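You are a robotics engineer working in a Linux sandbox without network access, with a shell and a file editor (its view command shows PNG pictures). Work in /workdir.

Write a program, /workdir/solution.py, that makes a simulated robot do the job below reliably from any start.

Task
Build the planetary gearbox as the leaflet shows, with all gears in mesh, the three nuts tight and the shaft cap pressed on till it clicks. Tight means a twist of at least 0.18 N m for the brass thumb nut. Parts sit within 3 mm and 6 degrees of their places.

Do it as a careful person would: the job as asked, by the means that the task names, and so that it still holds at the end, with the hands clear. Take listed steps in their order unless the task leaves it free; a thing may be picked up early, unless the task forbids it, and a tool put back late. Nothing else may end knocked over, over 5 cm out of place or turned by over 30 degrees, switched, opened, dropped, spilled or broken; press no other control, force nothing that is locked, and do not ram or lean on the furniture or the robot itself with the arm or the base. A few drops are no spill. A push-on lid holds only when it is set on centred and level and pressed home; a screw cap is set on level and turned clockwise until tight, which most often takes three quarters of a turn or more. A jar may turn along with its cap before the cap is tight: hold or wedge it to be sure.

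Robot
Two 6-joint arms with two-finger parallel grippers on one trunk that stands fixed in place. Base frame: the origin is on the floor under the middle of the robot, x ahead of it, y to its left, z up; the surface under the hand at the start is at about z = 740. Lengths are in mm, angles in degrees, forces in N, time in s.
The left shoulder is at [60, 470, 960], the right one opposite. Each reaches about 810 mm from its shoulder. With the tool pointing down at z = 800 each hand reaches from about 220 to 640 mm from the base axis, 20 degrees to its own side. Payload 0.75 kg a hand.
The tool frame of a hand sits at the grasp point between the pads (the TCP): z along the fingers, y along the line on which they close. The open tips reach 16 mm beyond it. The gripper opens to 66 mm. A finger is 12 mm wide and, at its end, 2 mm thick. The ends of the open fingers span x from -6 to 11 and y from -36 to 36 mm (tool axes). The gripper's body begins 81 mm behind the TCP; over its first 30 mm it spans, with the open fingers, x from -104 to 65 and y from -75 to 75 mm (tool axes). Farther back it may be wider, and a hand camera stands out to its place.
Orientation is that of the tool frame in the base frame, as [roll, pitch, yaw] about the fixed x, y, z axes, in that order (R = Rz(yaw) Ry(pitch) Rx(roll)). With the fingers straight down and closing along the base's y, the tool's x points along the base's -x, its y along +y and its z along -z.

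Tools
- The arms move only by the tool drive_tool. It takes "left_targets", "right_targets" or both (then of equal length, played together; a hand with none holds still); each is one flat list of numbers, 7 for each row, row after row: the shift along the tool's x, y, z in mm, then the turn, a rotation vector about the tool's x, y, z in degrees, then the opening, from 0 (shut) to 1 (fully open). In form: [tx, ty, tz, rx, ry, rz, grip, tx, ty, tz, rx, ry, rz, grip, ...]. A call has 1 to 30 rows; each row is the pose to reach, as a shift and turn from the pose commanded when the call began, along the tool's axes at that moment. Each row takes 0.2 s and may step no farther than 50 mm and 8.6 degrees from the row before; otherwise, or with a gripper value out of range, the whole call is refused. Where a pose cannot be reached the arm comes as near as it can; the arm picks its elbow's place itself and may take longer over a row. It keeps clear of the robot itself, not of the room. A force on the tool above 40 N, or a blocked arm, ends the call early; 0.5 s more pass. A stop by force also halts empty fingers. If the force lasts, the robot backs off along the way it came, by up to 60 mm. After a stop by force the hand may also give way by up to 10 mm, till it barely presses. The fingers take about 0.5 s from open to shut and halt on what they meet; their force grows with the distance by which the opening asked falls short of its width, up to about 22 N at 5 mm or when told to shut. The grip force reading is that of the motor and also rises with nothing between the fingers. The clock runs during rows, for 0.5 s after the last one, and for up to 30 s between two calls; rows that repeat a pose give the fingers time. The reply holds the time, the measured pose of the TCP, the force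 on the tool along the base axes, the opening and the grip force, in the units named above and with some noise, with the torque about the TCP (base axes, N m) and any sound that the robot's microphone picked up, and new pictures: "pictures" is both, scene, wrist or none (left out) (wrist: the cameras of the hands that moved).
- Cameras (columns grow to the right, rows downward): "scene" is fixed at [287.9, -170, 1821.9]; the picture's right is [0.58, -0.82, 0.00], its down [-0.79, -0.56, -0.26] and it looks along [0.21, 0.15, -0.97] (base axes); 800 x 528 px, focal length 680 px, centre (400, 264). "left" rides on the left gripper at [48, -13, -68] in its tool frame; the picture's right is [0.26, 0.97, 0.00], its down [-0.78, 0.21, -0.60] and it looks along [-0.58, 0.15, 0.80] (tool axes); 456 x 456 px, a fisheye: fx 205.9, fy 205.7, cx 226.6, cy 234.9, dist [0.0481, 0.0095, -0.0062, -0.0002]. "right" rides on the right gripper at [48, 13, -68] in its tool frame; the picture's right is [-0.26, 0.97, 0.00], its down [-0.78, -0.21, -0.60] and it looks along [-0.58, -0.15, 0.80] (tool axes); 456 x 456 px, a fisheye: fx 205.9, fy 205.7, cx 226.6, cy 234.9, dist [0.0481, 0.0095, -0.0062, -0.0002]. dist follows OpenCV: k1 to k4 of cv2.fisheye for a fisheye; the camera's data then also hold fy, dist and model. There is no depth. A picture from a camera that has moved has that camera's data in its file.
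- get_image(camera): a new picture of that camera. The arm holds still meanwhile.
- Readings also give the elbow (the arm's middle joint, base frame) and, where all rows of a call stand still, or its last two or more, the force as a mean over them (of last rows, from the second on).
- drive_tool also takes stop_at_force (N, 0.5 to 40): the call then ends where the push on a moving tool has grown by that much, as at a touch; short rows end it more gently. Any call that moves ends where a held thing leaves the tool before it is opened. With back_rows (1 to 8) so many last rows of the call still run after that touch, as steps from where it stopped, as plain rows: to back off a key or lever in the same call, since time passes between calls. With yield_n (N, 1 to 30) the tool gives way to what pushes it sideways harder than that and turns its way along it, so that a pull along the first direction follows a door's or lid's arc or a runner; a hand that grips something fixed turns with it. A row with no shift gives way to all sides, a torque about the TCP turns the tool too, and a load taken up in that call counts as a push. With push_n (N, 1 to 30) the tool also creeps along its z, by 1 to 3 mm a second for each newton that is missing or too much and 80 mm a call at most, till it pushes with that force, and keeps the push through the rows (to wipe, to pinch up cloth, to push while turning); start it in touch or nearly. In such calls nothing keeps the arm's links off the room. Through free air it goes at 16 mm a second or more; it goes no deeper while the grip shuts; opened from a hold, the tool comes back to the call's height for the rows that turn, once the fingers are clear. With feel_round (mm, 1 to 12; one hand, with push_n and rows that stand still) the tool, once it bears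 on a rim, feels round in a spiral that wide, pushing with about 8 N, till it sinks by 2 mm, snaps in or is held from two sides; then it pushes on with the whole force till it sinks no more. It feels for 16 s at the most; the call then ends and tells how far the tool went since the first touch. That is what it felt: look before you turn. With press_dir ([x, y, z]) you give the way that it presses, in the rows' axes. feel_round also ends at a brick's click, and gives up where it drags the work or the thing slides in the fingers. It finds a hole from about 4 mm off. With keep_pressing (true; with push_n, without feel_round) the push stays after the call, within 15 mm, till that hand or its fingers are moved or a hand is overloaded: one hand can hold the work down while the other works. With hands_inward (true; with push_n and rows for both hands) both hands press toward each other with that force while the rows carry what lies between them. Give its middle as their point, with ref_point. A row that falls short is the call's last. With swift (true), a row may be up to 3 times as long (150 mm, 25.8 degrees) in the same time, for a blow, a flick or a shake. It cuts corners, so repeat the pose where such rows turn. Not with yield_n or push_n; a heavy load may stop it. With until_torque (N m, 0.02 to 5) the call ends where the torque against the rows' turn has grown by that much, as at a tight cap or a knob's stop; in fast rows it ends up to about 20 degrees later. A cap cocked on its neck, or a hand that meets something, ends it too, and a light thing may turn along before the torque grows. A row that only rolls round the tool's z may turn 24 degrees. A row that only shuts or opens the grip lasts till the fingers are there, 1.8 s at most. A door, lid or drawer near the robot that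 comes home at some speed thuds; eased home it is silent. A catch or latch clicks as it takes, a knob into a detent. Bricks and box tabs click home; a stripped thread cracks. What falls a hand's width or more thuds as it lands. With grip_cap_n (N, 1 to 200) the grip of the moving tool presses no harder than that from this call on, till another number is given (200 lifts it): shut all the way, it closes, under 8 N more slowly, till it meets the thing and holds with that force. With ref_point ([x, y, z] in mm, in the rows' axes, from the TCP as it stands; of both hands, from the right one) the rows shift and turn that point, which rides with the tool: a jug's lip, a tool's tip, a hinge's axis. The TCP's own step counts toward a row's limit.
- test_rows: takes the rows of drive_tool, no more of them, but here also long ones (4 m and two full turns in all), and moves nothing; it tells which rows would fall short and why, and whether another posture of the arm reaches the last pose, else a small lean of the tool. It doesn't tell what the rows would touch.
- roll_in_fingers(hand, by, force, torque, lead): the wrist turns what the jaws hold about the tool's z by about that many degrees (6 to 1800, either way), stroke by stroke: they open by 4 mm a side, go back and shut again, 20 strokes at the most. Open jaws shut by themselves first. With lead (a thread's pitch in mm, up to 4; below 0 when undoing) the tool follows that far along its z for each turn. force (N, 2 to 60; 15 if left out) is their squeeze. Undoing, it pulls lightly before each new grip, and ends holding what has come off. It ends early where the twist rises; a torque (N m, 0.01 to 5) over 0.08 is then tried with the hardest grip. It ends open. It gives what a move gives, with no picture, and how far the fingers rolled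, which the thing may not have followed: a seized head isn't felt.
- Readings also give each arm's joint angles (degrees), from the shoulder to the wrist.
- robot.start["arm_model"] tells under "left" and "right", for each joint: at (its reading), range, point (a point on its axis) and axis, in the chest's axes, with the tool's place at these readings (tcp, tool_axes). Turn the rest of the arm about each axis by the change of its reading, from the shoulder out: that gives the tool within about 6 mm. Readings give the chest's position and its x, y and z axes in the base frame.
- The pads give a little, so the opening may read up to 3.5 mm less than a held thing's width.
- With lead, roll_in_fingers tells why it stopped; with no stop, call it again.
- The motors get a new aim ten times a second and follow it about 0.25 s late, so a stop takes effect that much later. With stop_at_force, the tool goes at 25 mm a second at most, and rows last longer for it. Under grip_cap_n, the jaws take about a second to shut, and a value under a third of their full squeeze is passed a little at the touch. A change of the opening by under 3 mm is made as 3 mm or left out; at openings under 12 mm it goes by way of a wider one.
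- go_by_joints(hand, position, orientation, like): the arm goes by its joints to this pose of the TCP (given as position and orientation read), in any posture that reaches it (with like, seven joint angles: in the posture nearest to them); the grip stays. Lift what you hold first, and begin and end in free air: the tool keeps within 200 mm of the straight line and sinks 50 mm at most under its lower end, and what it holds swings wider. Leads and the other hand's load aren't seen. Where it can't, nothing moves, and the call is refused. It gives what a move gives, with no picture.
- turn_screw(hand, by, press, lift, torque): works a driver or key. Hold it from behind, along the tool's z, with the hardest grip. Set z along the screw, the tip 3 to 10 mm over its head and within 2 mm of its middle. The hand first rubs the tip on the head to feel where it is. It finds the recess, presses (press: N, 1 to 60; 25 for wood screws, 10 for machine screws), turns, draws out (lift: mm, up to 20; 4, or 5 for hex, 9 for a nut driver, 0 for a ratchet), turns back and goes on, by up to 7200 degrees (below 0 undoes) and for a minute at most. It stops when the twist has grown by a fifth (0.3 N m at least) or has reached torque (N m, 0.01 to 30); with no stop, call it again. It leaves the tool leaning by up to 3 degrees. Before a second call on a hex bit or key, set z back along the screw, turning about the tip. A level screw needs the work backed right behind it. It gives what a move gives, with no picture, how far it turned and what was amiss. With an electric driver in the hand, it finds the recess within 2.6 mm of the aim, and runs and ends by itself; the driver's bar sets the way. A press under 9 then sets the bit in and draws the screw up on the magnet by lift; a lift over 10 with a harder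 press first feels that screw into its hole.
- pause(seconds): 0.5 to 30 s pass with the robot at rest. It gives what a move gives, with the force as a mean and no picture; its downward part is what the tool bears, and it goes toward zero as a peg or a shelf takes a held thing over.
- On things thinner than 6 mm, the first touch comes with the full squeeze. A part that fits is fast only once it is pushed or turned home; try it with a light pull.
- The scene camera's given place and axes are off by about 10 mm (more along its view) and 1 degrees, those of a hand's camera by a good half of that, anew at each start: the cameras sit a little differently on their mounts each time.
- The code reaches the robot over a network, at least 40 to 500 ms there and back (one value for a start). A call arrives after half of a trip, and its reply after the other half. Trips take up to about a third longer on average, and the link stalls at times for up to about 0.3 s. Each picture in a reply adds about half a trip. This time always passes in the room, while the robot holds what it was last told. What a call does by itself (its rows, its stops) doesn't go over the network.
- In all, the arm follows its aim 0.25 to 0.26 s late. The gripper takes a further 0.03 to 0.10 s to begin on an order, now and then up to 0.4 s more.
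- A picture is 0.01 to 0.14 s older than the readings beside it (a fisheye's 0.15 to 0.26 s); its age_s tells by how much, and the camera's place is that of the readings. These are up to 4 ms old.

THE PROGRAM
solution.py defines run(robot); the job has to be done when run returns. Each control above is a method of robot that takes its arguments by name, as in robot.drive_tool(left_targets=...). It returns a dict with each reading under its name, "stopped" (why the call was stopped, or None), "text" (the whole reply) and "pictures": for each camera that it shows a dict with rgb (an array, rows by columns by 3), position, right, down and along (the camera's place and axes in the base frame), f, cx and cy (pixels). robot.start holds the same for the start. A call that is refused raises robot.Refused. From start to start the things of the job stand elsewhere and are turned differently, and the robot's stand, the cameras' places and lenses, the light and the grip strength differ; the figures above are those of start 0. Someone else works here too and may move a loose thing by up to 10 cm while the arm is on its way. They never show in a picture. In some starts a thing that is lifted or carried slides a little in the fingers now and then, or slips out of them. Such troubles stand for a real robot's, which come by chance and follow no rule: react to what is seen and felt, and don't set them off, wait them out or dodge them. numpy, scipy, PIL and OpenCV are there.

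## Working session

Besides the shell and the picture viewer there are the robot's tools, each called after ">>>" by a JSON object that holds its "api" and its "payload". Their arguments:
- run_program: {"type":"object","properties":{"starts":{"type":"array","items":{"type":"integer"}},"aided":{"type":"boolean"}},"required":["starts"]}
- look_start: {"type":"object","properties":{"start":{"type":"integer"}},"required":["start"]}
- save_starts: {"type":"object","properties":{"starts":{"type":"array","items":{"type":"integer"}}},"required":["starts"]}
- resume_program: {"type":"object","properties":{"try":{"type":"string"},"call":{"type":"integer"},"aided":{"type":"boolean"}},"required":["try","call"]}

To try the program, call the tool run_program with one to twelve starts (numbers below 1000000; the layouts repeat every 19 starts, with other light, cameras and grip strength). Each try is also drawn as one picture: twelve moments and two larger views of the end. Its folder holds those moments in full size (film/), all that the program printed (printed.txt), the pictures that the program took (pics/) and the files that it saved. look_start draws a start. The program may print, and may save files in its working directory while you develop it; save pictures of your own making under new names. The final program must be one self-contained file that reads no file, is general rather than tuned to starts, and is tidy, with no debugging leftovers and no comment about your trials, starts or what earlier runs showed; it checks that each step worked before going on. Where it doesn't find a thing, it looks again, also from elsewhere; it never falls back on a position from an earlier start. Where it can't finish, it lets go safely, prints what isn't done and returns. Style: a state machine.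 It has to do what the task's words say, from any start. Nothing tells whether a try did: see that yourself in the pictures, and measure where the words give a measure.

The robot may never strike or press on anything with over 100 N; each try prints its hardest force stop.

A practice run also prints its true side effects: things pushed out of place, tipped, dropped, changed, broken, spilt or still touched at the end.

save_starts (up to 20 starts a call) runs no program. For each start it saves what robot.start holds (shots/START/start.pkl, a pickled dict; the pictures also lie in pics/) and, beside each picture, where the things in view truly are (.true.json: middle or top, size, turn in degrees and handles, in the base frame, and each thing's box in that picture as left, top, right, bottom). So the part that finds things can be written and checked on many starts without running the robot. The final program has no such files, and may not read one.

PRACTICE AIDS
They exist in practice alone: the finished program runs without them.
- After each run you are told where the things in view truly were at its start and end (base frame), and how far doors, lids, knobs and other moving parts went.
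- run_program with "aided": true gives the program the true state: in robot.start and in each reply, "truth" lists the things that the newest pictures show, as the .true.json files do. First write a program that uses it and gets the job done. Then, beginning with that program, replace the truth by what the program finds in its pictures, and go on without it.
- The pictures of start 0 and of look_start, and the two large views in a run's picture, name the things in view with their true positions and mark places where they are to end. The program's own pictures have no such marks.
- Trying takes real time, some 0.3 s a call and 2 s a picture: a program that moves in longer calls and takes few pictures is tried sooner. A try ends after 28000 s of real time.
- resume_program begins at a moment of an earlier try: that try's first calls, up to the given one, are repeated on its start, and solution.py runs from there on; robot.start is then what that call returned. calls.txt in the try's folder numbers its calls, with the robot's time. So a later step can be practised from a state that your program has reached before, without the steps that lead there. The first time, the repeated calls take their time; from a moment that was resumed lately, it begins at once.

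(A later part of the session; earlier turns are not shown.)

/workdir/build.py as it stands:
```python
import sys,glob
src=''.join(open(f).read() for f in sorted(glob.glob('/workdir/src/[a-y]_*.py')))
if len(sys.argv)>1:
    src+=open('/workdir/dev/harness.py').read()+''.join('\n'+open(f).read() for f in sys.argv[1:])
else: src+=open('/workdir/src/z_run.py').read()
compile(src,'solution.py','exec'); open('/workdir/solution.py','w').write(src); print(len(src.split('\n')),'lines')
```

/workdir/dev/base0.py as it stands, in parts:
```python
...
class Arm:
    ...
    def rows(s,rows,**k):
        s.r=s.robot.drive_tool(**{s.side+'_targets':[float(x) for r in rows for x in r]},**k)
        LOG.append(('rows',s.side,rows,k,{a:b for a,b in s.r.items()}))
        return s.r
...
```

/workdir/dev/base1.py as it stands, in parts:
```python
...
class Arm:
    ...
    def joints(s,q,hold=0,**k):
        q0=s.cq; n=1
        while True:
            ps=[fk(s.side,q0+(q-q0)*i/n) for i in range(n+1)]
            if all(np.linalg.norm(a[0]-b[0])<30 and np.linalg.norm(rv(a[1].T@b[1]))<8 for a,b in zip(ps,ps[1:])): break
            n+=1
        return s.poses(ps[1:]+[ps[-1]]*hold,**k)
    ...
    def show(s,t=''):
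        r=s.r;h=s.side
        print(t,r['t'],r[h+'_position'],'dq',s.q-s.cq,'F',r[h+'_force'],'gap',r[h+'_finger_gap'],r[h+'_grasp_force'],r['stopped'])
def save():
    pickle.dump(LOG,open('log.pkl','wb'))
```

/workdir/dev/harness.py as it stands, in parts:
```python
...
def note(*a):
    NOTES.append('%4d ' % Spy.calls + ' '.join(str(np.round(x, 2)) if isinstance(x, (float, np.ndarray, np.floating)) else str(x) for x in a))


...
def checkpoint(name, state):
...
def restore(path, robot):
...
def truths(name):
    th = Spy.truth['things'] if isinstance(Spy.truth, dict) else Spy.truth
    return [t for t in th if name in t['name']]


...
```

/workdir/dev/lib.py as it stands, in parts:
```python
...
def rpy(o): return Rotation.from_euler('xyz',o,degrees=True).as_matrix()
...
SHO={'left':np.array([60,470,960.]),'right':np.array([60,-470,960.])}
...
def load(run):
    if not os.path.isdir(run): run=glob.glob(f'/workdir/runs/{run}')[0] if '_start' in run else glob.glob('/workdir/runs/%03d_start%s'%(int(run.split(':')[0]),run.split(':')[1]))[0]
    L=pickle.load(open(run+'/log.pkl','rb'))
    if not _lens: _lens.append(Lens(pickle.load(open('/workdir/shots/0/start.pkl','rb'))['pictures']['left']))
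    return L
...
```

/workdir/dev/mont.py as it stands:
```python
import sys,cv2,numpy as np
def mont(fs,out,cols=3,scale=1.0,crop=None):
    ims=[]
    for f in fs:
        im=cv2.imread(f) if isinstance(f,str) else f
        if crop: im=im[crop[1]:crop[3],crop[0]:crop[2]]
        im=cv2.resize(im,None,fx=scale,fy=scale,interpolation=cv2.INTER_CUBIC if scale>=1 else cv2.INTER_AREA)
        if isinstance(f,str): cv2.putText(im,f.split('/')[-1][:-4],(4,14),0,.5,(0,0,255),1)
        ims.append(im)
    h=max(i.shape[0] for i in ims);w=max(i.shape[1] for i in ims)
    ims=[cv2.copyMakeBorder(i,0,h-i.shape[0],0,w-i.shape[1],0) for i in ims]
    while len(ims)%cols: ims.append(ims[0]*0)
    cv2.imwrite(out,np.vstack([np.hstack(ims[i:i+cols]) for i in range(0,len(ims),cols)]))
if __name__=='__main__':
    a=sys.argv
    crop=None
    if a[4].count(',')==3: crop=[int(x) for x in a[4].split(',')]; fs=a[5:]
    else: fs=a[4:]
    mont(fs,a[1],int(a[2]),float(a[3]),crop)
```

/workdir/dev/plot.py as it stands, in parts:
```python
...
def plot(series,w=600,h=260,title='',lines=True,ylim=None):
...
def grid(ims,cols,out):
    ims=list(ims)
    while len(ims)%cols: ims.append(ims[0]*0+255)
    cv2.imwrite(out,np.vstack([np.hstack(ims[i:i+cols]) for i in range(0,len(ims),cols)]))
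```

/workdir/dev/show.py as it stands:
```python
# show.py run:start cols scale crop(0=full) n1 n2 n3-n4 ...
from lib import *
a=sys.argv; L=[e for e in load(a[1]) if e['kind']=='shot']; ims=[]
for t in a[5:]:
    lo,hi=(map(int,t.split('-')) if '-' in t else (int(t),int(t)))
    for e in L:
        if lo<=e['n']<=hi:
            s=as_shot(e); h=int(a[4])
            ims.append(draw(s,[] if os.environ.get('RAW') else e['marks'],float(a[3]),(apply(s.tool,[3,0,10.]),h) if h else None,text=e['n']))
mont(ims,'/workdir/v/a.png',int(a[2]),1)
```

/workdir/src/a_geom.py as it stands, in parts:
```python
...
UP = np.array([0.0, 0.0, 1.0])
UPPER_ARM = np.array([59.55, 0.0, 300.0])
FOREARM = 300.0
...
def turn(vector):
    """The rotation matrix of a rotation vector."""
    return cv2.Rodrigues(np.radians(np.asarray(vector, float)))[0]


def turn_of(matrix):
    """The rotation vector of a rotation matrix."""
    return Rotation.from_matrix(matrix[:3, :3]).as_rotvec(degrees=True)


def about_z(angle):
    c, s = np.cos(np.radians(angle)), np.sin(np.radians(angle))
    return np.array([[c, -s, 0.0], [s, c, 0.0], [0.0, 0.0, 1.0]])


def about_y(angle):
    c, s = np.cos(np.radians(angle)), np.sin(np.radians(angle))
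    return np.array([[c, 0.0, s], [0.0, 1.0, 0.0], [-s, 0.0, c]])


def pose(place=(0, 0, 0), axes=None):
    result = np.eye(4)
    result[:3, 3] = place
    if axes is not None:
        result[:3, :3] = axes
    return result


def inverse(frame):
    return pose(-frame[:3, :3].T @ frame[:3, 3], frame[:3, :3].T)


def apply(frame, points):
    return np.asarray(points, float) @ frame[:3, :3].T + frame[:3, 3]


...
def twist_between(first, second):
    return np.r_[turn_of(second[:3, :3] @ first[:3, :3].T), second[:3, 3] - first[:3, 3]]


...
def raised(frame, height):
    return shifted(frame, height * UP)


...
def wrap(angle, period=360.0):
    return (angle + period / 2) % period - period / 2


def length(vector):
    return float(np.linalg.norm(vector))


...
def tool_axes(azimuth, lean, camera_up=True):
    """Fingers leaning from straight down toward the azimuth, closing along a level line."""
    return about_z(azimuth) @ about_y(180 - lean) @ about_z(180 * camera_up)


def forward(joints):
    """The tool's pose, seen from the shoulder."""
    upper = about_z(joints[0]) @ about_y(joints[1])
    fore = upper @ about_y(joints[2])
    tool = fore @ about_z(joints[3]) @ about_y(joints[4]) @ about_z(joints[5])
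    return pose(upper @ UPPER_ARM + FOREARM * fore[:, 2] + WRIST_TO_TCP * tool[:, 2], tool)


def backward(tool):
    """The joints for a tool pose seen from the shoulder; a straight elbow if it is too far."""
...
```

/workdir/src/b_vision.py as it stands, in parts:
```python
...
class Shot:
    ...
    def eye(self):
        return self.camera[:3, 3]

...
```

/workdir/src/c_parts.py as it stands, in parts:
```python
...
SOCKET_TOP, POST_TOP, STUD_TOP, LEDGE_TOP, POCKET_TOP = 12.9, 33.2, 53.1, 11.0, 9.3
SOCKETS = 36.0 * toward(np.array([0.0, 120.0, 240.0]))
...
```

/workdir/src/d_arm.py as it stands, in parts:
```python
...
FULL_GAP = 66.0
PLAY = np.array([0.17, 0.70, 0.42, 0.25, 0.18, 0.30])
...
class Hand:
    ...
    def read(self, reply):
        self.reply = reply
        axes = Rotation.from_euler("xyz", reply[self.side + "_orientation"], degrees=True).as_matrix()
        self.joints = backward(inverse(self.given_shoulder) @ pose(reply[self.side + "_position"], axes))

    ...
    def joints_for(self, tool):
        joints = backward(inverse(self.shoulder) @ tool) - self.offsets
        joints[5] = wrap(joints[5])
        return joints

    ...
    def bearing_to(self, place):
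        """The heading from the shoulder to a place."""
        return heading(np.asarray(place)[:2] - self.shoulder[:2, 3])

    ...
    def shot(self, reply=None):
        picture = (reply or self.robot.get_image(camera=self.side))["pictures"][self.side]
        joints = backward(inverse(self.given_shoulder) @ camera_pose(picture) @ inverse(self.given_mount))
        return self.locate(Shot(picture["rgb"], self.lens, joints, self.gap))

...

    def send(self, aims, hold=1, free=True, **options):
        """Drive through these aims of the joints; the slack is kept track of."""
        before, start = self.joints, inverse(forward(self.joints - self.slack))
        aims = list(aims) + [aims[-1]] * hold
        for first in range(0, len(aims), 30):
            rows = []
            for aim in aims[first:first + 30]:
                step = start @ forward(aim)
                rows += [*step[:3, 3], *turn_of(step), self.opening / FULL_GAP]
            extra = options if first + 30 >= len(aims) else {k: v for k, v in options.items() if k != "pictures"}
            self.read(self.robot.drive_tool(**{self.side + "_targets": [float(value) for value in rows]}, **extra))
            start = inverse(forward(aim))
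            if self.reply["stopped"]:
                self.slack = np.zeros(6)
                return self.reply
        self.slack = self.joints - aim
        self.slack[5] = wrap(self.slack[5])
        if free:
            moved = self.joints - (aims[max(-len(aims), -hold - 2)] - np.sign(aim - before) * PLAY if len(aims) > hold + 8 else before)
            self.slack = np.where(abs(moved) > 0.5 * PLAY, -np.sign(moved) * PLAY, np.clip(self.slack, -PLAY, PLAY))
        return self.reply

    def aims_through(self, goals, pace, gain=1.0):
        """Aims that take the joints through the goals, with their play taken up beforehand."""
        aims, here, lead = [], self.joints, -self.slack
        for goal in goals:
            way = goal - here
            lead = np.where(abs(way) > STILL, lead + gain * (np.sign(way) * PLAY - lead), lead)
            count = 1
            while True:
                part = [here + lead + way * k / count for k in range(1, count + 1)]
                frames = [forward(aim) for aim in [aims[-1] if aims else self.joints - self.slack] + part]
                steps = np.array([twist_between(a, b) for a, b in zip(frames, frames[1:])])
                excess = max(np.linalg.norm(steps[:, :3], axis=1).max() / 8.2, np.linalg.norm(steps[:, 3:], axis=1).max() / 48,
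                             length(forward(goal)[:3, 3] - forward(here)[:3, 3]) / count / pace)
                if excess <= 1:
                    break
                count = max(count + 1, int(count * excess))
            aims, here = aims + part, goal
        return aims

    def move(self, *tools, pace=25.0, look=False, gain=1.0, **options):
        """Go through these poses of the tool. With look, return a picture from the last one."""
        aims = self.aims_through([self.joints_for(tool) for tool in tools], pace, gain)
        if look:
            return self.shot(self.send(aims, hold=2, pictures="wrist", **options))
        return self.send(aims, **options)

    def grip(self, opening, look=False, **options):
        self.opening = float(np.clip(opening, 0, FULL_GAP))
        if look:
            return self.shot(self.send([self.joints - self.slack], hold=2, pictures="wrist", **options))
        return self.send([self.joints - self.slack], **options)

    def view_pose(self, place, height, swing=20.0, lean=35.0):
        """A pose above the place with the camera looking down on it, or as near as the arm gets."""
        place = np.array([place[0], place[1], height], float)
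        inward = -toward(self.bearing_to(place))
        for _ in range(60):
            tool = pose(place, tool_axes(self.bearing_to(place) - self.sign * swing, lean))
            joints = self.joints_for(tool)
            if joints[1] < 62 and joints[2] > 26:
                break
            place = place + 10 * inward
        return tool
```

```bash
cd /workdir; cat runs/008_start0/notes.txt
```

```text
   5 left mount [-0.24  0.1  -0.03  0.03  4.99 -4.14] 0.94 base [501.01  14.3  735.04] -6.42 0.79
   6 [-0.48  0.96 -0.11  2.06  2.49  9.6 ] 0.86 353 q [ -41.   38.   77.  -25.   33. -132.]
   7 [-0.67 -0.66 -0.08  1.06 -3.7   1.6 ] 0.81 418 q [ -36.   22.  115. -105.   18.  -54.]
   8 [ 0.11  0.01 -0.06 -0.34  0.98 -1.01] 0.73 320 q [-32.  57.  47. -43.  66. -94.]
   9 [ 0.28  0.5  -0.07  1.02  0.74  1.91] 0.69 361 q [ -31.   52.   32.  -14.   90. -113.]
  10 [ 0.14  0.25  0.18  0.15 -0.23  0.25] 0.78 353 q [ -41.   39.   77.  -12.   38. -149.]
  11 [-0.08 -0.14 -0.01  0.78 -0.11 -0.44] 0.74 265 q [ -40.   50.   65.  -35.   35. -119.]
  11 offsets [ 0.    0.72 -0.08 -3.91 -2.09 -2.48] shoulder [  -0.12    0.09    1.76 -474.02  460.49  209.3 ] mount [ 0.1   0.06  0.06 -0.04  0.17 -0.07]
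  11    res [-0.04 -0.06  0.01 -0.27 -0.13  0.07]
  11    res [ 0.36  0.24 -0.1  -0.05 -0.35  0.34]
  11    res [-0.01 -0.27  0.15  0.13  0.11 -0.27]
  11    res [-0.07 -0.08 -0.05 -0.41  0.26 -0.67]
  11    res [ 0.18  0.46 -0.17  0.29  0.65  1.56]
  11    res [ 0.15  0.23  0.13 -0.03 -0.16  0.33]
  11    res [-0.05 -0.11 -0.    0.55 -0.11 -0.33]
  15 right mount [  0.17  -0.37  -0.17   3.06   1.99 -12.91] 0.94 base [530.35  15.24 763.41] -1.25 0.78
  16 [-0.29  0.21  0.2  -1.18  0.79  1.3 ] 0.93 374 q [ 40.  38.  75.  31.  31. 134.]
  17 [ 0.44 -0.46  0.1  -0.2   0.24 -0.14] 0.78 408 q [ 36.  23. 115. 112.  16.  54.]
  18 [-0.39  0.56  0.12  0.17 -0.65  0.35] 0.84 365 q [33. 58. 44. 46. 64. 99.]
  19 [-0.18 -0.02 -0.24  0.77  0.04  0.76] 0.81 425 q [ 32.  52.  30.  18.  87. 116.]
  20 [-0.09 -0.02  0.01 -0.62 -0.11  0.37] 0.86 387 q [ 42.  40.  76.  15.  34. 153.]
  21 [-0.09  0.29  0.   -0.42 -0.04 -0.47] 0.85 292 q [ 40.  50.  64.  39.  32. 123.]
  21 offsets [ 0.    0.75  0.34 -0.05  1.15 -1.4 ] shoulder [   0.25   -0.     -0.33 -460.   -476.88  210.1 ] mount [-0.09 -0.07 -0.06  0.09 -0.19  0.09]
  21    res [ 0.17 -0.01  0.03 -0.03  0.81 -0.58]
  21    res [-0.22  0.06  0.07  0.17 -0.02  0.  ]
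  21    res [ 0.24 -0.48 -0.02  0.19  0.12 -0.45]
  21    res [-0.06  0.25  0.11  0.23 -0.32 -0.02]
  21    res [-0.08  0.   -0.13  0.34 -0.01  0.56]
  21    res [-0.05 -0.04  0.01 -0.38 -0.1   0.34]
  21    res [-0.08  0.25  0.01 -0.28 -0.02 -0.35]
  22 checkpoint cal
  36 0.01 sd [0.04 0.05 0.04 0.31 0.26 0.67] diff sd [0.03 0.03 0.04 0.1  0.07 0.15] x [-0.6 -0.7 -1.  -0.9 -1.  -1.  -1.1 -1.1 -1.2 -1.5 -1.6 -1.6] z [-11.  -11.2 -11.6 -11.8 -12.  -11.9 -12.1 -12.2 -12.4 -12.9 -13.  -13.2]
  50 0.1 sd [0.03 0.04 0.06 0.2  0.18 0.6 ] diff sd [0.03 0.05 0.03 0.06 0.14 0.13] x [-1.8 -1.9 -2.  -2.  -2.  -2.1 -2.1 -2.1 -2.2 -2.4 -2.4 -2.4] z [-3.2 -3.4 -3.7 -3.9 -4.1 -4.  -4.4 -4.6 -4.8 -4.8 -4.9 -5.1]
  64 0.4 sd [0.07 0.04 0.06 0.22 0.12 0.58] diff sd [0.04 0.03 0.03 0.11 0.04 0.07] x [-0.9 -1.  -1.  -1.2 -1.3 -1.4 -1.5 -1.6 -1.6 -1.3 -1.3 -1.3] z [-13.3 -13.5 -13.6 -13.8 -14.  -14.2 -14.4 -14.5 -14.7 -14.9 -15.  -15. ]
  78 0.4x6 sd [0.06 0.07 0.04 0.05 0.36 1.05] diff sd [0.05 0.04 0.06 0.07 0.14 0.11] x [-3.  -3.2 -3.2 -3.  -3.1 -3.1 -3.2 -3.2 -3.2 -3.1 -3.  -3.1] z [-3.7 -3.8 -4.2 -4.7 -5.1 -5.2 -5.6 -5.8 -6.1 -6.5 -6.8 -7. ]
  92 there-back sd [0.07 0.08 0.05 0.5  0.19 0.53] diff sd [0.06 0.04 0.05 0.05 0.15 0.22] x [-0.6 -0.7 -0.8 -0.9 -1.  -1.2 -1.3 -1.5 -1.7 -1.8 -2.  -2.1] z [-13.4 -14.  -14.2 -14.4 -14.2 -14.3 -14.5 -14.4 -14.8 -15.  -15.3 -15.3]
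 106 rot0.05 sd [0.08 0.04 0.03 0.13 0.4  0.77] diff sd [0.04 0.02 0.04 0.07 0.17 0.17] x [-0.9 -0.9 -0.9 -0.8 -1.  -1.  -1.  -1.1 -1.1 -1.2 -1.2 -1.3] z [-2.8 -2.9 -3.  -3.2 -3.4 -3.5 -4.2 -4.4 -4.5 -4.6 -4.7 -5. ]
 120 rot0.5 sd [0.03 0.07 0.03 0.27 0.09 0.57] diff sd [0.03 0.05 0.03 0.12 0.12 0.11] x [-3.2 -3.5 -3.6 -3.9 -4.  -4.  -3.9 -4.  -4.  -4.1 -4.1 -4.1] z [-12.5 -12.5 -12.7 -12.7 -12.9 -13.1 -13.5 -13.6 -13.7 -13.9 -14.  -14. ]
 134 stop sd [0.06 0.03 0.06 0.1  0.24 0.37] diff sd [0.03 0.01 0.05 0.08 0.14 0.13] x [-3.3 -3.3 -3.5 -3.5 -3.5 -3.5 -3.5 -3.4 -3.4 -3.3 -3.3 -3.2] z [-4.6 -4.8 -4.7 -4.8 -4.9 -5.  -5.4 -5.4 -5.5 -5.5 -5.6 -5.6]
 148 yield sd [0.04 0.05 0.03 0.24 0.08 0.72] diff sd [0.03 0.02 0.02 0.1  0.08 0.06] x [-1.1 -1.2 -1.3 -1.4 -1.5 -1.3 -1.4 -1.5 -1.6 -1.8 -1.8 -1.9] z [-12.  -12.2 -12.4 -12.6 -12.8 -13.1 -13.2 -13.4 -13.6 -13.9 -14.1 -14.2]
 162 swift sd [0.03 0.04 0.05 0.14 0.27 0.38] diff sd [0.03 0.02 0.06 0.12 0.07 0.05] x [-1.7 -1.8 -1.7 -1.8 -2.  -2.1 -2.  -2.  -2.1 -2.1 -1.8 -1.9] z [-5.2 -5.4 -5.5 -5.6 -5.7 -5.9 -6.  -6.1 -6.2 -6.2 -6.3 -6.4]
```

```bash
cd /workdir; tail -n +20 runs/008_start0/calls.txt | head -4 | cut -c1-150; cat > dev/x1.py <<'E'
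def main(robot):
    hands = restore('/workdir/runs/008_start0/cp_cal.pkl', robot)['hands']
    hand = hands[0]
    goal = hand.view_pose((-30, 0), 95, 20, 42)
    hand.move(raised(goal, 40), goal, pace=30)
    def series(name, rows, n=10, **k):
        T = []
        for i in range(n):
            r = rows(i)
            hand.read(robot.drive_tool(left_targets=[float(x) for x in r], **k))
            T.append(twist_between(goal, hand.tool))
        T = np.array(T)
        note(name, 'diff2 sd', (T[3:] - T[1:-2]).std(0))
    sg = lambda i: 1 - 2 * (i % 2)
    for d in (.8, 1.2, 1.8, 2.5, 4, 8):
        series(f'y{d}', lambda i: [0, d * sg(i), 0, 0, 0, 0, 1] * 2)
    for d in (.3, .9):
        series(f'ramp{d}', lambda i: sum(([0, d * k * sg(i), 0, 0, 0, 0, 1] for k in range(1, 11)), []))
    for d in (.9, 1.5, 3, 6):
        series(f'rot{d}', lambda i: [0, 0, 0, 0, 0, d * sg(i), 1] * 2)
    series('there-back8', lambda i: [0, 8., 0, 0, 0, 0, 1] + [0, 0, 0, 0, 0, 0, 1] * 2)
    series('grip', lambda i: [0, 0, 0, 0, 0, 0, .7 + .2 * sg(i)] * 2)
E
python3 build.py dev/x0.py dev/x1.py
```

```text
20 49.6 s drive_tool
21 51.1 s drive_tool
22 55.5 s drive_tool
23 60.1 s drive_tool
844 lines
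```

>>> {"api": "resume_program", "payload": {"try": "008_start0", "call": 22, "aided": true}}

```text
start 0: the program ran to its end; ended at 238 s after 141 calls; force stops 0; side effects: none; picture: runs/009_start0/film.png
truly, at the start (base frame, mm): steel dowel middle [430.0, 150.0, 763.0], turned -90.0 degrees; planet gear middle [440.0, 395.0, 759.0], turned -90.0 degrees; steel dowel middle [488.0, 150.0, 763.0], turned -90.0 degrees; planet gear middle [445.0, 207.0, 755.0], turned -16.0 degrees; steel dowel middle [546.0, 150.0, 763.0], turned -90.0 degrees; planet gear middle [376.0, 145.0, 753.0], turned 53.0 degrees; blue bearing middle [510.0, 400.0, 757.0], turned -90.0 degrees; blue bearing middle [510.0, 340.0, 757.0], turned -90.0 degrees; blue bearing middle [510.0, 280.0, 757.0], turned -90.0 degrees; blue bearing middle [510.0, 220.0, 757.0], turned -90.0 degrees; sun gear middle [640.0, 210.0, 780.0], turned -90.0 degrees; ring gear middle [645.0, 360.0, 760.0], turned 148.0 degrees; three-armed cover middle [601.0, -320.0, 761.0], turned -90.0 degrees; hand crank middle [686.0, -87.0, 765.0], turned 92.0 degrees; brass thumb nut middle [435.0, -140.0, 758.0], turned -90.0 degrees; brass thumb nut middle [435.0, -205.0, 758.0], turned -90.0 degrees
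truly, at the end (base frame, mm): steel dowel middle [430.0, 150.0, 763.0], turned -90.0 degrees; planet gear middle [440.0, 395.0, 759.0], turned -90.0 degrees; planet gear middle [445.0, 207.0, 755.0], turned -16.0 degrees; planet gear middle [376.0, 145.0, 753.0], turned 53.0 degrees; blue bearing middle [510.0, 400.0, 757.0], turned -90.0 degrees; blue bearing middle [510.0, 340.0, 757.0], turned -90.0 degrees; blue bearing middle [510.0, 280.0, 757.0], turned -90.0 degrees; blue bearing middle [510.0, 220.0, 757.0], turned -90.0 degrees; sun gear middle [640.0, 210.0, 780.0], turned -90.0 degrees; ring gear middle [645.0, 360.0, 760.0], turned 148.0 degrees; three-armed cover middle [601.0, -320.0, 761.0], turned -90.0 degrees; hand crank middle [686.0, -87.0, 765.0], turned 92.0 degrees; brass thumb nut middle [435.0, -140.0, 758.0], turned -90.0 degrees; brass thumb nut middle [435.0, -205.0, 758.0], turned -90.0 degrees; brass thumb nut middle [393.0, -274.0, 755.0], turned 119.0 degrees; shaft cap middle [441.0, -440.0, 751.0], turned 37.0 degrees
calls 163 real 58 cpu 1
```

```bash
cd /workdir; ls runs | tail -1; cat runs/009*/notes.txt
```

```text
009_start0
  33 y0.8 diff2 sd [0.05 0.04 0.02 0.05 0.1  0.3 ]
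  43 y1.2 diff2 sd [0.04 0.04 0.05 0.11 0.04 0.05]
  53 y1.8 diff2 sd [0.05 0.04 0.03 0.08 0.06 0.07]
  63 y2.5 diff2 sd [0.09 0.19 0.14 0.67 0.1  0.35]
  73 y4 diff2 sd [0.04 0.09 0.09 0.37 0.25 0.43]
  83 y8 diff2 sd [0.08 0.15 0.04 0.83 0.75 1.15]
  93 ramp0.3 diff2 sd [0.09 0.13 0.12 0.58 0.23 0.47]
 103 ramp0.9 diff2 sd [0.13 0.04 0.1  0.65 1.01 1.5 ]
 113 rot0.9 diff2 sd [0.15 0.24 0.11 0.5  0.3  0.44]
 123 rot1.5 diff2 sd [0.15 0.22 0.26 0.48 0.61 0.47]
 133 rot3 diff2 sd [0.2  0.32 0.23 0.75 0.51 0.63]
 143 rot6 diff2 sd [0.27 0.31 0.31 0.87 0.73 0.81]
 153 there-back8 diff2 sd [0.08 0.15 0.14 0.66 0.55 1.12]
 163 grip diff2 sd [0.21 0.26 0.13 0.74 0.45 0.47]
```

```bash
cd /workdir; cat >> src/a_geom.py <<'E'


def jacobian(joints, point=(0, 0, 0)):
    """Turn (degrees) and shift of a point of the tool per degree of each joint, seen from the shoulder."""
    upper = about_z(joints[0]) @ about_y(joints[1])
    fore = upper @ about_y(joints[2])
    tool = forward(joints)
    elbow = upper @ UPPER_ARM
    wrist = elbow + FOREARM * fore[:, 2]
    axes = np.array([UP, upper[:, 1], upper[:, 1], fore[:, 2], fore @ about_z(joints[3])[:, 1], tool[:3, 2]])
    arms = apply(tool, point) - np.array([0 * UP, 0 * UP, elbow, wrist, wrist, wrist])
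    return np.vstack([axes.T, np.radians(np.cross(axes, arms)).T])
E
cat > dev/t6.py <<'E'
from lib import *
from plot import *
side='left'
L=[e for e in load(sys.argv[1]) if e['kind']=='call' and e['n']>22]
def q(e): return backward(pose(np.array(e['r'][side+'_position'])-SHO[side],rpy(e['r'][side+'_orientation'])))
def tau(e):
    J=jacobian(q(e)); return J[:3].T@e['r'][side+'_ft_torque']+np.degrees(J[3:]).T@e['r'][side+'_force']/1000
X=[];Y=[];T=[]
for a,b in zip(L,L[1:]):
    if 'left_targets' not in b['k']: continue
    row=np.array(b['k'][side+'_targets'][-7:]); F=forward(q(a)); da=backward(F@pose(row[:3],turn(row[3:6])))-q(a)
    X.append(da-(q(b)-q(a)));Y.append(tau(b)-tau(a));T.append(tau(b))
X=np.array(X);Y=np.array(Y);T=np.array(T)
print('kp Nm/deg',(X*Y).sum(0)/(X*X).sum(0),'Nm/rad',np.degrees((X*Y).sum(0)/(X*X).sum(0)))
grid([plot([(X[:,j],Y[:,j])],400,230,str(j),False) for j in range(6)]+[plot([T[:,j]],400,230,str(j),False) for j in range(6)],3,'v/a.png')
E
python3 dev/t6.py 7:0
```

```text
kp Nm/deg [-0.66 -0.89 -2.4   0.03 -0.05 -0.01] Nm/rad [ -37.83  -51.05 -137.52    1.81   -2.85   -0.65]
```

View /workdir/v/a.png

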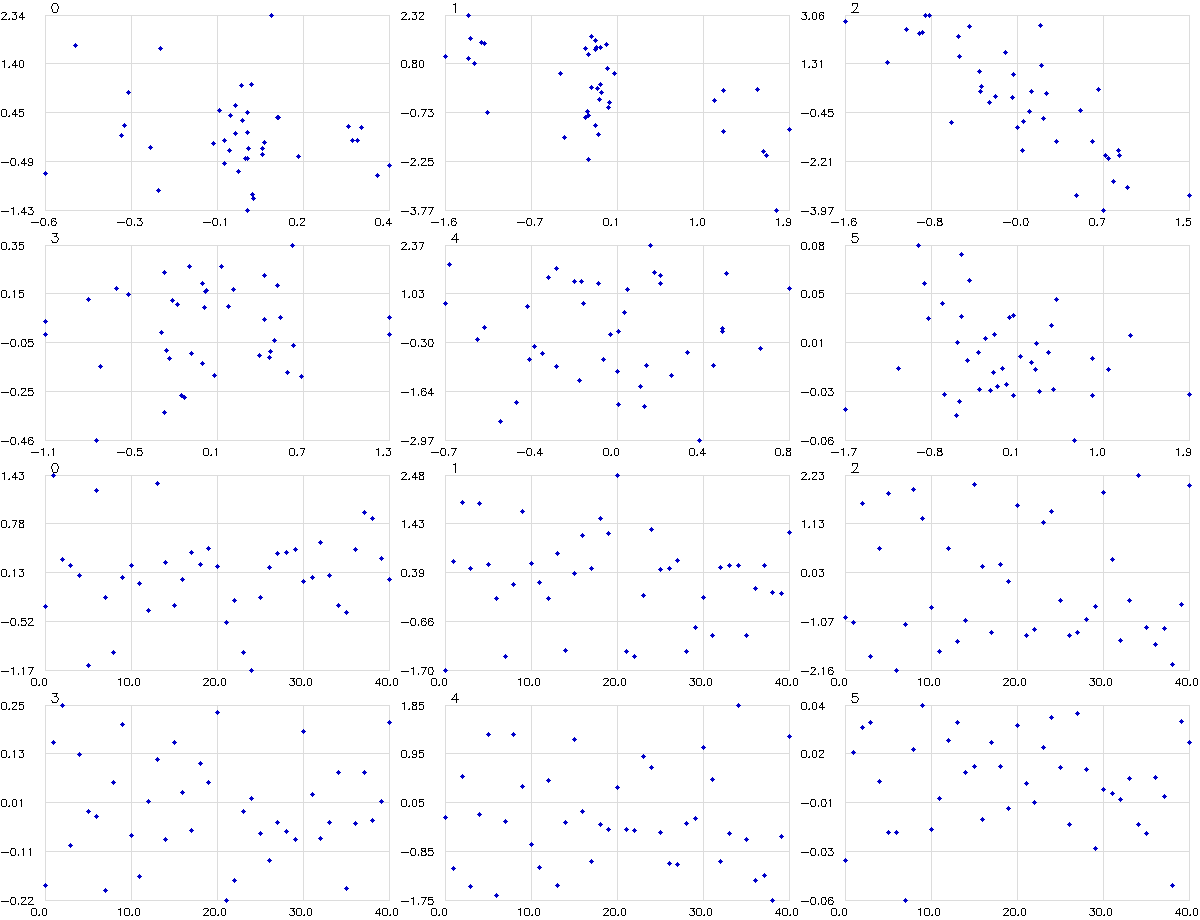

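```bash
cd /workdir; cat > dev/x1.py <<'E'
def main(robot):
    hands = restore('/workdir/runs/008_start0/cp_cal.pkl', robot)['hands']
    hand = hands[0]
    goal = hand.view_pose((-30, 0), 95, 20, 42)
    hand.move(raised(goal, 40), goal, pace=30)
    R = []
    for j, d in enumerate((.08, .16, .2, .15, .12, .2)):
        for sg in [1] * 11 + [-1] * 16 + [1] * 14:
            F = inverse(forward(hand.joints)) @ forward(hand.joints + sg * d * np.eye(6)[j])
            hand.read(robot.drive_tool(left_targets=[float(x) for x in (*F[:3, 3], *turn_of(F), 1)]))
            R.append(np.r_[j, sg * d, hand.joints, hand.reply['left_force'], hand.reply['left_ft_torque']])
    np.save('R.npy', R)
E
python3 build.py dev/x0.py dev/x1.py; cat > dev/t7.py <<'E'
from lib import *
from plot import *
R=np.load(sys.argv[1]+'/R.npy'); ims=[];ims2=[]
for j in range(6):
    r=R[R[:,0]==j]; a=np.cumsum(r[:,1]); q=r[:,2+j]-r[0,2+j]; s=a-q
    ims.append(plot([(a,q)],400,230,f'q{j} vs aim'))
    ims2.append(plot([(s,r[:,8+k]) for k in range(3)]+[(s,100*r[:,11+k]) for k in range(3)],400,230,f'F,100T vs lead {j}'))
    c=np.linalg.lstsq(np.c_[s,np.ones(len(s)),np.arange(len(s))],r[:,8:],rcond=None)[0][0]
    J=jacobian(r[0,2:8]); Jv=np.degrees(J[3:])/1000
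    print(j,'dF/dlead',c[:3],'dT',c[3:],'pinv col',np.linalg.pinv(Jv.T)[:,j],'Jv^T F',Jv.T@c[:3], 'lead range',np.ptp(s[11:]).round(2))
grid(ims+ims2,3,'v/a.png')
E
```

```text
846 lines
```

>>> {"api": "resume_program", "payload": {"try": "008_start0", "call": 22, "aided": true}}

```text
start 0: the program ran to its end; ended at 262 s after 247 calls; force stops 0; side effects: gearbox base is still touched; picture: runs/010_start0/film.png
truly, at the start (base frame, mm): steel dowel middle [430.0, 150.0, 763.0], turned -90.0 degrees; planet gear middle [440.0, 395.0, 759.0], turned -90.0 degrees; steel dowel middle [488.0, 150.0, 763.0], turned -90.0 degrees; planet gear middle [445.0, 207.0, 755.0], turned -16.0 degrees; steel dowel middle [546.0, 150.0, 763.0], turned -90.0 degrees; planet gear middle [376.0, 145.0, 753.0], turned 53.0 degrees; blue bearing middle [510.0, 400.0, 757.0], turned -90.0 degrees; blue bearing middle [510.0, 340.0, 757.0], turned -90.0 degrees; blue bearing middle [510.0, 280.0, 757.0], turned -90.0 degrees; blue bearing middle [510.0, 220.0, 757.0], turned -90.0 degrees; sun gear middle [640.0, 210.0, 780.0], turned -90.0 degrees; ring gear middle [645.0, 360.0, 760.0], turned 148.0 degrees; three-armed cover middle [601.0, -320.0, 761.0], turned -90.0 degrees; hand crank middle [686.0, -87.0, 765.0], turned 92.0 degrees; brass thumb nut middle [435.0, -140.0, 758.0], turned -90.0 degrees; brass thumb nut middle [435.0, -205.0, 758.0], turned -90.0 degrees
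truly, at the end (base frame, mm): steel dowel middle [430.0, 150.0, 763.0], turned -90.0 degrees; planet gear middle [440.0, 395.0, 759.0], turned -90.0 degrees; steel dowel middle [488.0, 150.0, 763.0], turned -90.0 degrees; planet gear middle [445.0, 207.0, 755.0], turned -16.0 degrees; steel dowel middle [546.0, 150.0, 763.0], turned -90.0 degrees; planet gear middle [376.0, 145.0, 753.0], turned 53.0 degrees; blue bearing middle [510.0, 400.0, 757.0], turned -90.0 degrees; blue bearing middle [510.0, 340.0, 757.0], turned -90.0 degrees; blue bearing middle [510.0, 280.0, 757.0], turned -90.0 degrees; blue bearing middle [510.0, 220.0, 757.0], turned -90.0 degrees; sun gear middle [640.0, 210.0, 780.0], turned -90.0 degrees; ring gear middle [645.0, 360.0, 760.0], turned 148.0 degrees; three-armed cover middle [601.0, -320.0, 761.0], turned -90.0 degrees; hand crank middle [686.0, -87.0, 765.0], turned 92.0 degrees; brass thumb nut middle [435.0, -140.0, 758.0], turned -90.0 degrees; brass thumb nut middle [435.0, -205.0, 758.0], turned -90.0 degrees
calls 269 real 97 cpu 1
```

```bash
cd /workdir; python3 dev/t7.py runs/010_start0
```

```text
0 dF/dlead [-0.13 -1.2  -0.  ] dT [-0.03 -0.09  0.07] pinv col [0.85 1.34 0.1 ] Jv^T F [-0.57 -0.09 -0.21 -0.1  -0.03 -0.  ] lead range 0.71
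1 dF/dlead [-2.38  2.2   2.79] dT [0.01 0.   0.  ] pinv col [ 1.44 -1.62 -1.97] Jv^T F [-0.16 -1.34 -0.07 -0.05  0.29  0.  ] lead range 1.89
2 dF/dlead [ 6.91 -7.06  0.55] dT [ 0.01  0.03 -0.01] pinv col [-2.04  2.3   0.54] Jv^T F [ 0.16 -1.74 -3.23 -0.34 -1.57  0.  ] lead range 0.92
3 dF/dlead [ 0.9  -1.36 -0.06] dT [ 0.   -0.    0.05] pinv col [-0.07  0.4   0.05] Jv^T F [-0.17 -0.21 -0.49 -0.08 -0.22  0.  ] lead range 1.31
4 dF/dlead [ 4.34 -3.28 -0.19] dT [ 0.05  0.04 -0.02] pinv col [-1.63  1.49  0.83] Jv^T F [ 0.56 -0.74 -1.68 -0.1  -0.92  0.  ] lead range 1.09
5 dF/dlead [-2.42  1.69  0.53] dT [-0.07 -0.01  0.13] pinv col [-0.  0.  0.] Jv^T F [-0.37  0.14  0.76  0.02  0.48  0.  ] lead range 1.39
```

View /workdir/v/a.png

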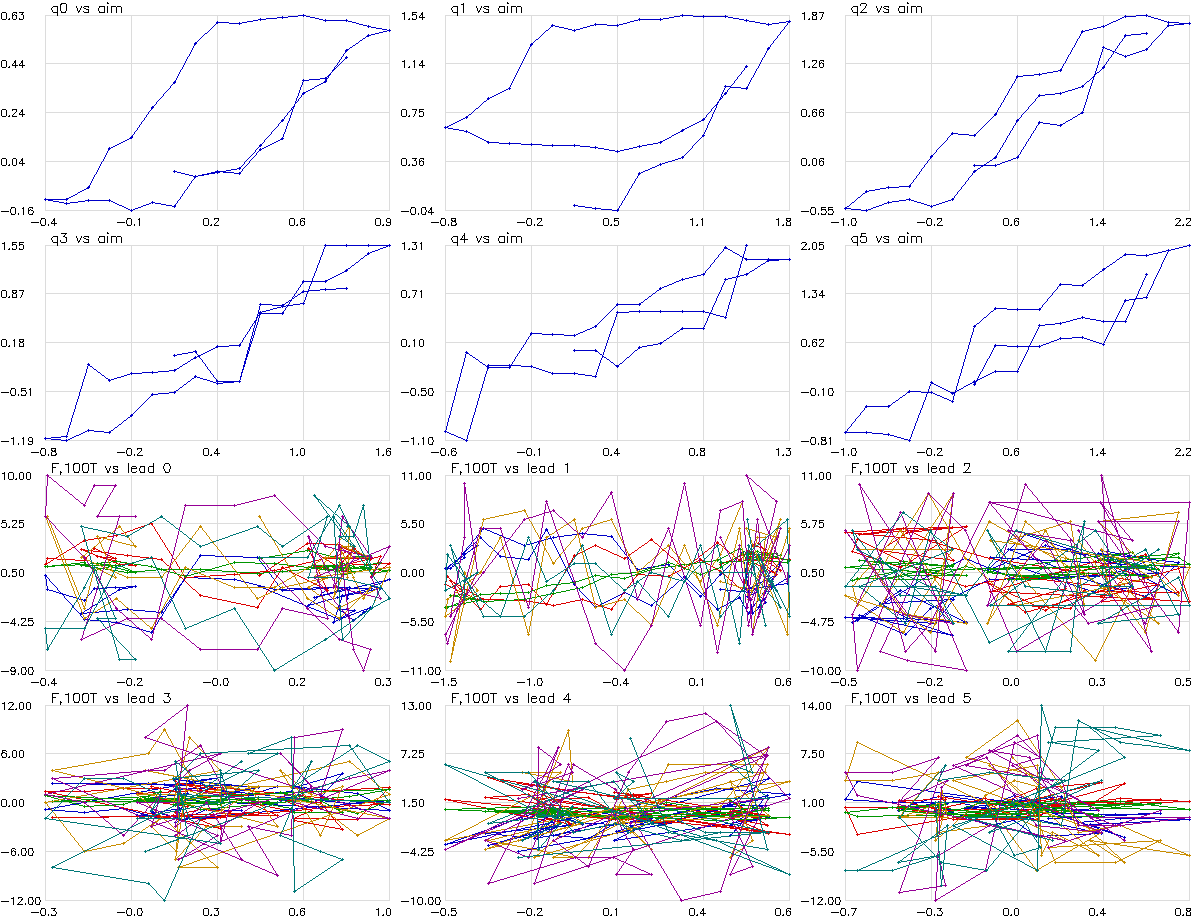

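```bash
cd /workdir
python3 - <<'E'
s=open('src/d_arm.py').read()
a=s.index("    def send(self"); b=s.index("    def aims_through")
s=s[:a]+'''    def send(self, aims, hold=1, **options):
        """Drive through these aims of the joints; the slack is kept track of."""
        start = inverse(forward(self.joints - self.slack))
        aims = list(aims) + [aims[-1]] * hold
        for first in range(0, len(aims), 30):
            rows = []
            for aim in aims[first:first + 30]:
                step = start @ forward(aim)
                rows += [*step[:3, 3], *turn_of(step), self.opening / FULL_GAP]
            extra = options if first + 30 >= len(aims) else {k: v for k, v in options.items() if k != "pictures"}
            self.read(self.robot.drive_tool(**{self.side + "_targets": [float(value) for value in rows]}, **extra))
            start = inverse(forward(aim))
            self.slack = np.zeros(6) if self.reply["stopped"] else wrap(self.joints - aim)
            if self.reply["stopped"]:
                break
        return self.reply

'''+s[b:]
s=s.replace("            aims, here = aims + part, goal\n        return aims\n","            aims, here = aims + part, goal\n        return aims, lead\n")
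a=s.index("    def move(self"); b=s.index("    def view_pose")
s=s[:a]+'''    def move(self, *tools, pace=25.0, look=False, gain=1.0, **options):
        """Go through these poses of the tool in free air. With look, return a picture from the last one."""
        path = [self.joints] + [self.joints_for(tool) for tool in tools]
        aims, lead = self.aims_through(path[1:], pace, gain)
        self.send(aims, **(dict(hold=2, pictures="wrist") if look else {}), **options)
        moved = self.joints - path[0]
        nearby = np.where(abs(moved) > 0.6 * PLAY, -np.sign(moved) * PLAY, self.slack)
        if not self.reply["stopped"]:
            self.slack = np.clip(np.where(abs(np.diff(path, axis=0)).sum(0) > 1.5, -lead, nearby), -PLAY, PLAY)
        return self.shot(self.reply) if look else None

    def grip(self, opening, look=False, **options):
        self.opening = float(np.clip(opening, 0, FULL_GAP))
        self.send([self.joints - self.slack], **(dict(hold=2, pictures="wrist") if look else dict(hold=0)), **options)
        return self.shot(self.reply) if look else None

'''+s[b:]
open('src/d_arm.py','w').write(s)
E
cat >> dev/x0.py <<'E'


G = np.array([3., 0, 9])


def at(point, azimuth, lean):
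    R = tool_axes(azimuth, lean)
    return pose(np.asarray(point) - R @ G, R)


def err(hand, goal):
    return (hand.tool[:3, 3] - goal[:3, 3]).round(1)


def status(hand, t=''):
    r = hand.reply
    note(t, 'G', apply(hand.tool, G), 'F', np.array(r[hand.side + '_force']), 'T', np.array(r[hand.side + '_ft_torque']), 'gap', hand.gap, r[hand.side + '_grasp_force'], 'slack', hand.slack, r['stopped'],
         [l for l in r['text'].split('\n') if not l.startswith(('left', 'right', 'chest', 't:', 'stopped'))])


def descend(hand, goal, heights=(20, 8, 3, 0)):
    for h in heights:
        hand.move(raised(goal, h), pace=12)
    note('descended', err(hand, goal))


def true_of(hand, name, near):
    hand.shot()
    t = min(truths(name), key=lambda t: length(np.array(t['centre']) - O - near), default=None)
    note('TRUE', t and (t['name'], np.array(t['centre']) - O, 'tilt', t['tilt'], 'yaw', t['yaw'], t['foot_top_z']))
    return t


O = np.array([525, 10, 756.5])
E
cat > dev/x1.py <<'E'
def main(robot):
    hands = restore('/workdir/runs/008_start0/cp_cal.pkl', robot)['hands']
    hand = hands[0]
    for k, x in enumerate((546, 488, 430)):
        top = np.array([x, 150, 778]) - O
        goal = at(top - 6 * UP, hand.bearing_to(top) - 20, 40)
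        hand.opening = 30
        hand.move(raised(goal, 80), raised(goal, 45), pace=40, look=True)
        hand.move(raised(goal, 25), look=True)
        descend(hand, goal, (12, 4, 0))
        hand.shot()
        hand.grip(0, look=True)
        status(hand, 'gripped')
        hand.move(raised(hand.tool, 25), raised(hand.tool, 70), look=True)
        status(hand, 'lifted')
        s = SOCKETS[k] + (SOCKET_TOP + 24) * UP
        goal = at(s, hand.bearing_to(s) - 20, 40)
        hand.move(raised(goal, 60), raised(goal, 30))
        descend(hand, raised(goal, 3), (12, 4, 0))
        hand.shot()
        true_of(hand, 'dowel', s)
        checkpoint(f'hover{k}', dict(hands=hands))
        down = [float(v) for v in -hand.tool[2, :3]]
        hand.send([hand.joints - hand.slack], push_n=(10, 15, 6)[k], feel_round=3, press_dir=down)
        status(hand, 'felt')
        true_of(hand, 'dowel', s)
        hand.slack *= 0
        hand.grip(25, look=True)
        status(hand, 'opened')
        hand.move(raised(hand.tool, 25), raised(hand.tool, 70), look=True)
        true_of(hand, 'dowel', s)
E
python3 build.py dev/x0.py dev/x1.py
```

```text
897 lines
```

>>> {"api": "resume_program", "payload": {"try": "008_start0", "call": 22, "aided": true}}

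```text
start 0: the program ran to its end; ended at 135 s after 57 calls; force stops 0; side effects: none; picture: runs/011_start0/film.png
truly, at the start (base frame, mm): steel dowel middle [430.0, 150.0, 763.0], turned -90.0 degrees; planet gear middle [440.0, 395.0, 759.0], turned -90.0 degrees; steel dowel middle [488.0, 150.0, 763.0], turned -90.0 degrees; planet gear middle [445.0, 207.0, 755.0], turned -16.0 degrees; steel dowel middle [546.0, 150.0, 763.0], turned -90.0 degrees; planet gear middle [376.0, 145.0, 753.0], turned 53.0 degrees; blue bearing middle [510.0, 400.0, 757.0], turned -90.0 degrees; blue bearing middle [510.0, 340.0, 757.0], turned -90.0 degrees; blue bearing middle [510.0, 280.0, 757.0], turned -90.0 degrees; blue bearing middle [510.0, 220.0, 757.0], turned -90.0 degrees; sun gear middle [640.0, 210.0, 780.0], turned -90.0 degrees; ring gear middle [645.0, 360.0, 760.0], turned 148.0 degrees; three-armed cover middle [601.0, -320.0, 761.0], turned -90.0 degrees; hand crank middle [686.0, -87.0, 765.0], turned 92.0 degrees; brass thumb nut middle [435.0, -140.0, 758.0], turned -90.0 degrees; brass thumb nut middle [435.0, -205.0, 758.0], turned -90.0 degrees
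truly, at the end (base frame, mm): steel dowel middle [507.0, -19.0, 775.0], turned -98.0 degrees; planet gear middle [440.0, 395.0, 759.0], turned -90.0 degrees; steel dowel middle [509.0, 44.0, 775.0], turned -96.0 degrees; planet gear middle [445.0, 207.0, 755.0], turned -16.0 degrees; steel dowel middle [562.0, 11.0, 775.0], turned -97.0 degrees; planet gear middle [376.0, 145.0, 753.0], turned 53.0 degrees; blue bearing middle [510.0, 400.0, 757.0], turned -90.0 degrees; blue bearing middle [510.0, 340.0, 757.0], turned -90.0 degrees; blue bearing middle [510.0, 280.0, 757.0], turned -90.0 degrees; sun gear middle [640.0, 210.0, 780.0], turned -90.0 degrees; ring gear middle [646.0, 360.0, 760.0], turned 148.0 degrees; three-armed cover middle [601.0, -320.0, 761.0], turned -90.0 degrees; hand crank middle [687.0, -87.0, 765.0], turned 92.0 degrees; brass thumb nut middle [435.0, -140.0, 758.0], turned -90.0 degrees; brass thumb nut middle [435.0, -205.0, 758.0], turned -90.0 degrees; brass thumb nut middle [393.0, -274.0, 755.0], turned 119.0 degrees
calls 79 real 60 cpu 1
```

```bash
cd /workdir; cat runs/011*/notes.txt; python3 dev/show.py 11:0 5 1.55 100 23-45
```

```text
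  27 descended [1.2 0.6 0.8]
  29 gripped G [ 20.97 137.69  16.52] F [-5.4  3.2  2.7] T [ 0.   -0.02  0.12] gap 6.9 22.3 slack [-0.05 -0.61  0.22  0.14  0.48 -0.17] None []
  30 lifted G [ 19.99 137.62  85.47] F [-0.9 -0.2 -4.1] T [-0.01 -0.09  0.02] gap 6.9 22.0 slack [-0.03  0.7   0.3  -0.25 -0.18  0.3 ] None []
  34 descended [-0.5  0.  -0.4]
  36 TRUE ('steel dowel', array([36. ,  1. , 30.5]), 'tilt', 0, 'yaw', -97.0, [772.0, 802.0])
  36 checkpoint hover0
  37 felt G [37.8  -2.9  22.55] F [0.1 0.1 2.1] T [0.05 0.01 0.04] gap 6.9 22.0 slack [0. 0. 0. 0. 0. 0.] stopped in row 2 (left hand): it sank and bears again, or is held from two sides; the commanded pose is now the measured one ['the left tool went since the first touch: [0.8, -0.7, -5.6]']
  38 TRUE ('steel dowel', array([37. ,  0. , 18.5]), 'tilt', 0, 'yaw', -96.0, [760.0, 790.0])
  39 opened G [34.56 -5.41 22.03] F [-1.6  1.1  0.3] T [ 0.   -0.07  0.04] gap 24.6 0.0 slack [-0.3  -0.01  0.02  0.07  0.24  0.04] None []
  41 TRUE ('steel dowel', array([37. ,  1. , 18.5]), 'tilt', 0, 'yaw', -97.0, [760.0, 790.0])
  46 descended [0.1 0.6 0.7]
  48 gripped G [-37.87 139.74  15.42] F [-5.3  3.7  3.2] T [-0.07  0.04 -0.04] gap 6.9 21.9 slack [ 0.   -0.63  0.37  0.73  0.1  -0.63] None []
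  49 lifted G [-37.7  139.96  85.8 ] F [ 1.5 -1.4 -4.2] T [ 0.   -0.06  0.04] gap 6.9 22.3 slack [ 0.17  0.7   0.42 -0.25 -0.18  0.3 ] None []
  53 descended [-0.6  0.9 -0.8]
  55 TRUE ('steel dowel', array([-17. ,  32. ,  30.5]), 'tilt', 1, 'yaw', -96.0, [772.0, 802.0])
  55 checkpoint hover1
  56 felt G [-16.13  31.45  25.6 ] F [-0.1  1.3  2.4] T [-0.12 -0.08  0.02] gap 6.9 21.7 slack [0. 0. 0. 0. 0. 0.] stopped in row 2 (left hand): it sank and bears again, or is held from two sides; the commanded pose is now the measured one ['the left tool went since the first touch: [0.7, -1.2, -11.1]']
  57 TRUE ('steel dowel', array([-15. ,  33. ,  18.5]), 'tilt', 5, 'yaw', -97.0, [760.0, 790.0])
  58 opened G [-16.27  31.62  25.49] F [ 0.  -0.2  0.2] T [0.01 0.01 0.03] gap 25.0 0.1 slack [-0.01 -0.02  0.02  0.21  0.01  0.04] None []
  60 TRUE ('steel dowel', array([-16. ,  34. ,  18.5]), 'tilt', 0, 'yaw', -96.0, [760.0, 790.0])
  65 descended [-0.4  0.2 -0.5]
  67 gripped G [-96.12 139.17  15.29] F [-4.5  4.1  4.8] T [-0.01  0.04 -0.06] gap 6.9 21.5 slack [ 0.   -0.75  0.36  0.76  0.09 -0.7 ] None []
  68 lifted G [-95.4  139.19  86.49] F [ 0.4 -0.5 -3.8] T [-0.02  0.   -0.04] gap 6.9 21.7 slack [ 0.17  0.7   0.42 -0.25 -0.18  0.3 ] None []
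  72 descended [-0.3  0.8 -0.8]
  74 TRUE ('steel dowel', array([-17. , -30. ,  31.5]), 'tilt', 0, 'yaw', -98.0, [773.0, 803.0])
  74 checkpoint hover2
  75 felt G [-18.28 -29.87  25.7 ] F [-0.5  1.8  3.7] T [0.03 0.09 0.01] gap 6.9 21.1 slack [0. 0. 0. 0. 0. 0.] stopped in row 2 (left hand): it sank and bears again, or is held from two sides; the commanded pose is now the measured one ['the left tool went since the first touch: [0.0, 0.0, -10.8]']
  76 TRUE ('steel dowel', array([-17. , -29. ,  18.5]), 'tilt', 3, 'yaw', -98.0, [760.0, 790.0])
  77 opened G [-15.86 -28.65  26.01] F [ 1.1 -1.9 -0.3] T [0.04 0.08 0.01] gap 25.0 0.2 slack [ 0.19  0.06 -0.13  0.06 -0.12 -0.01] None []
  79 TRUE ('steel dowel', array([-18. , -29. ,  18.5]), 'tilt', 0, 'yaw', -98.0, [760.0, 790.0])
```

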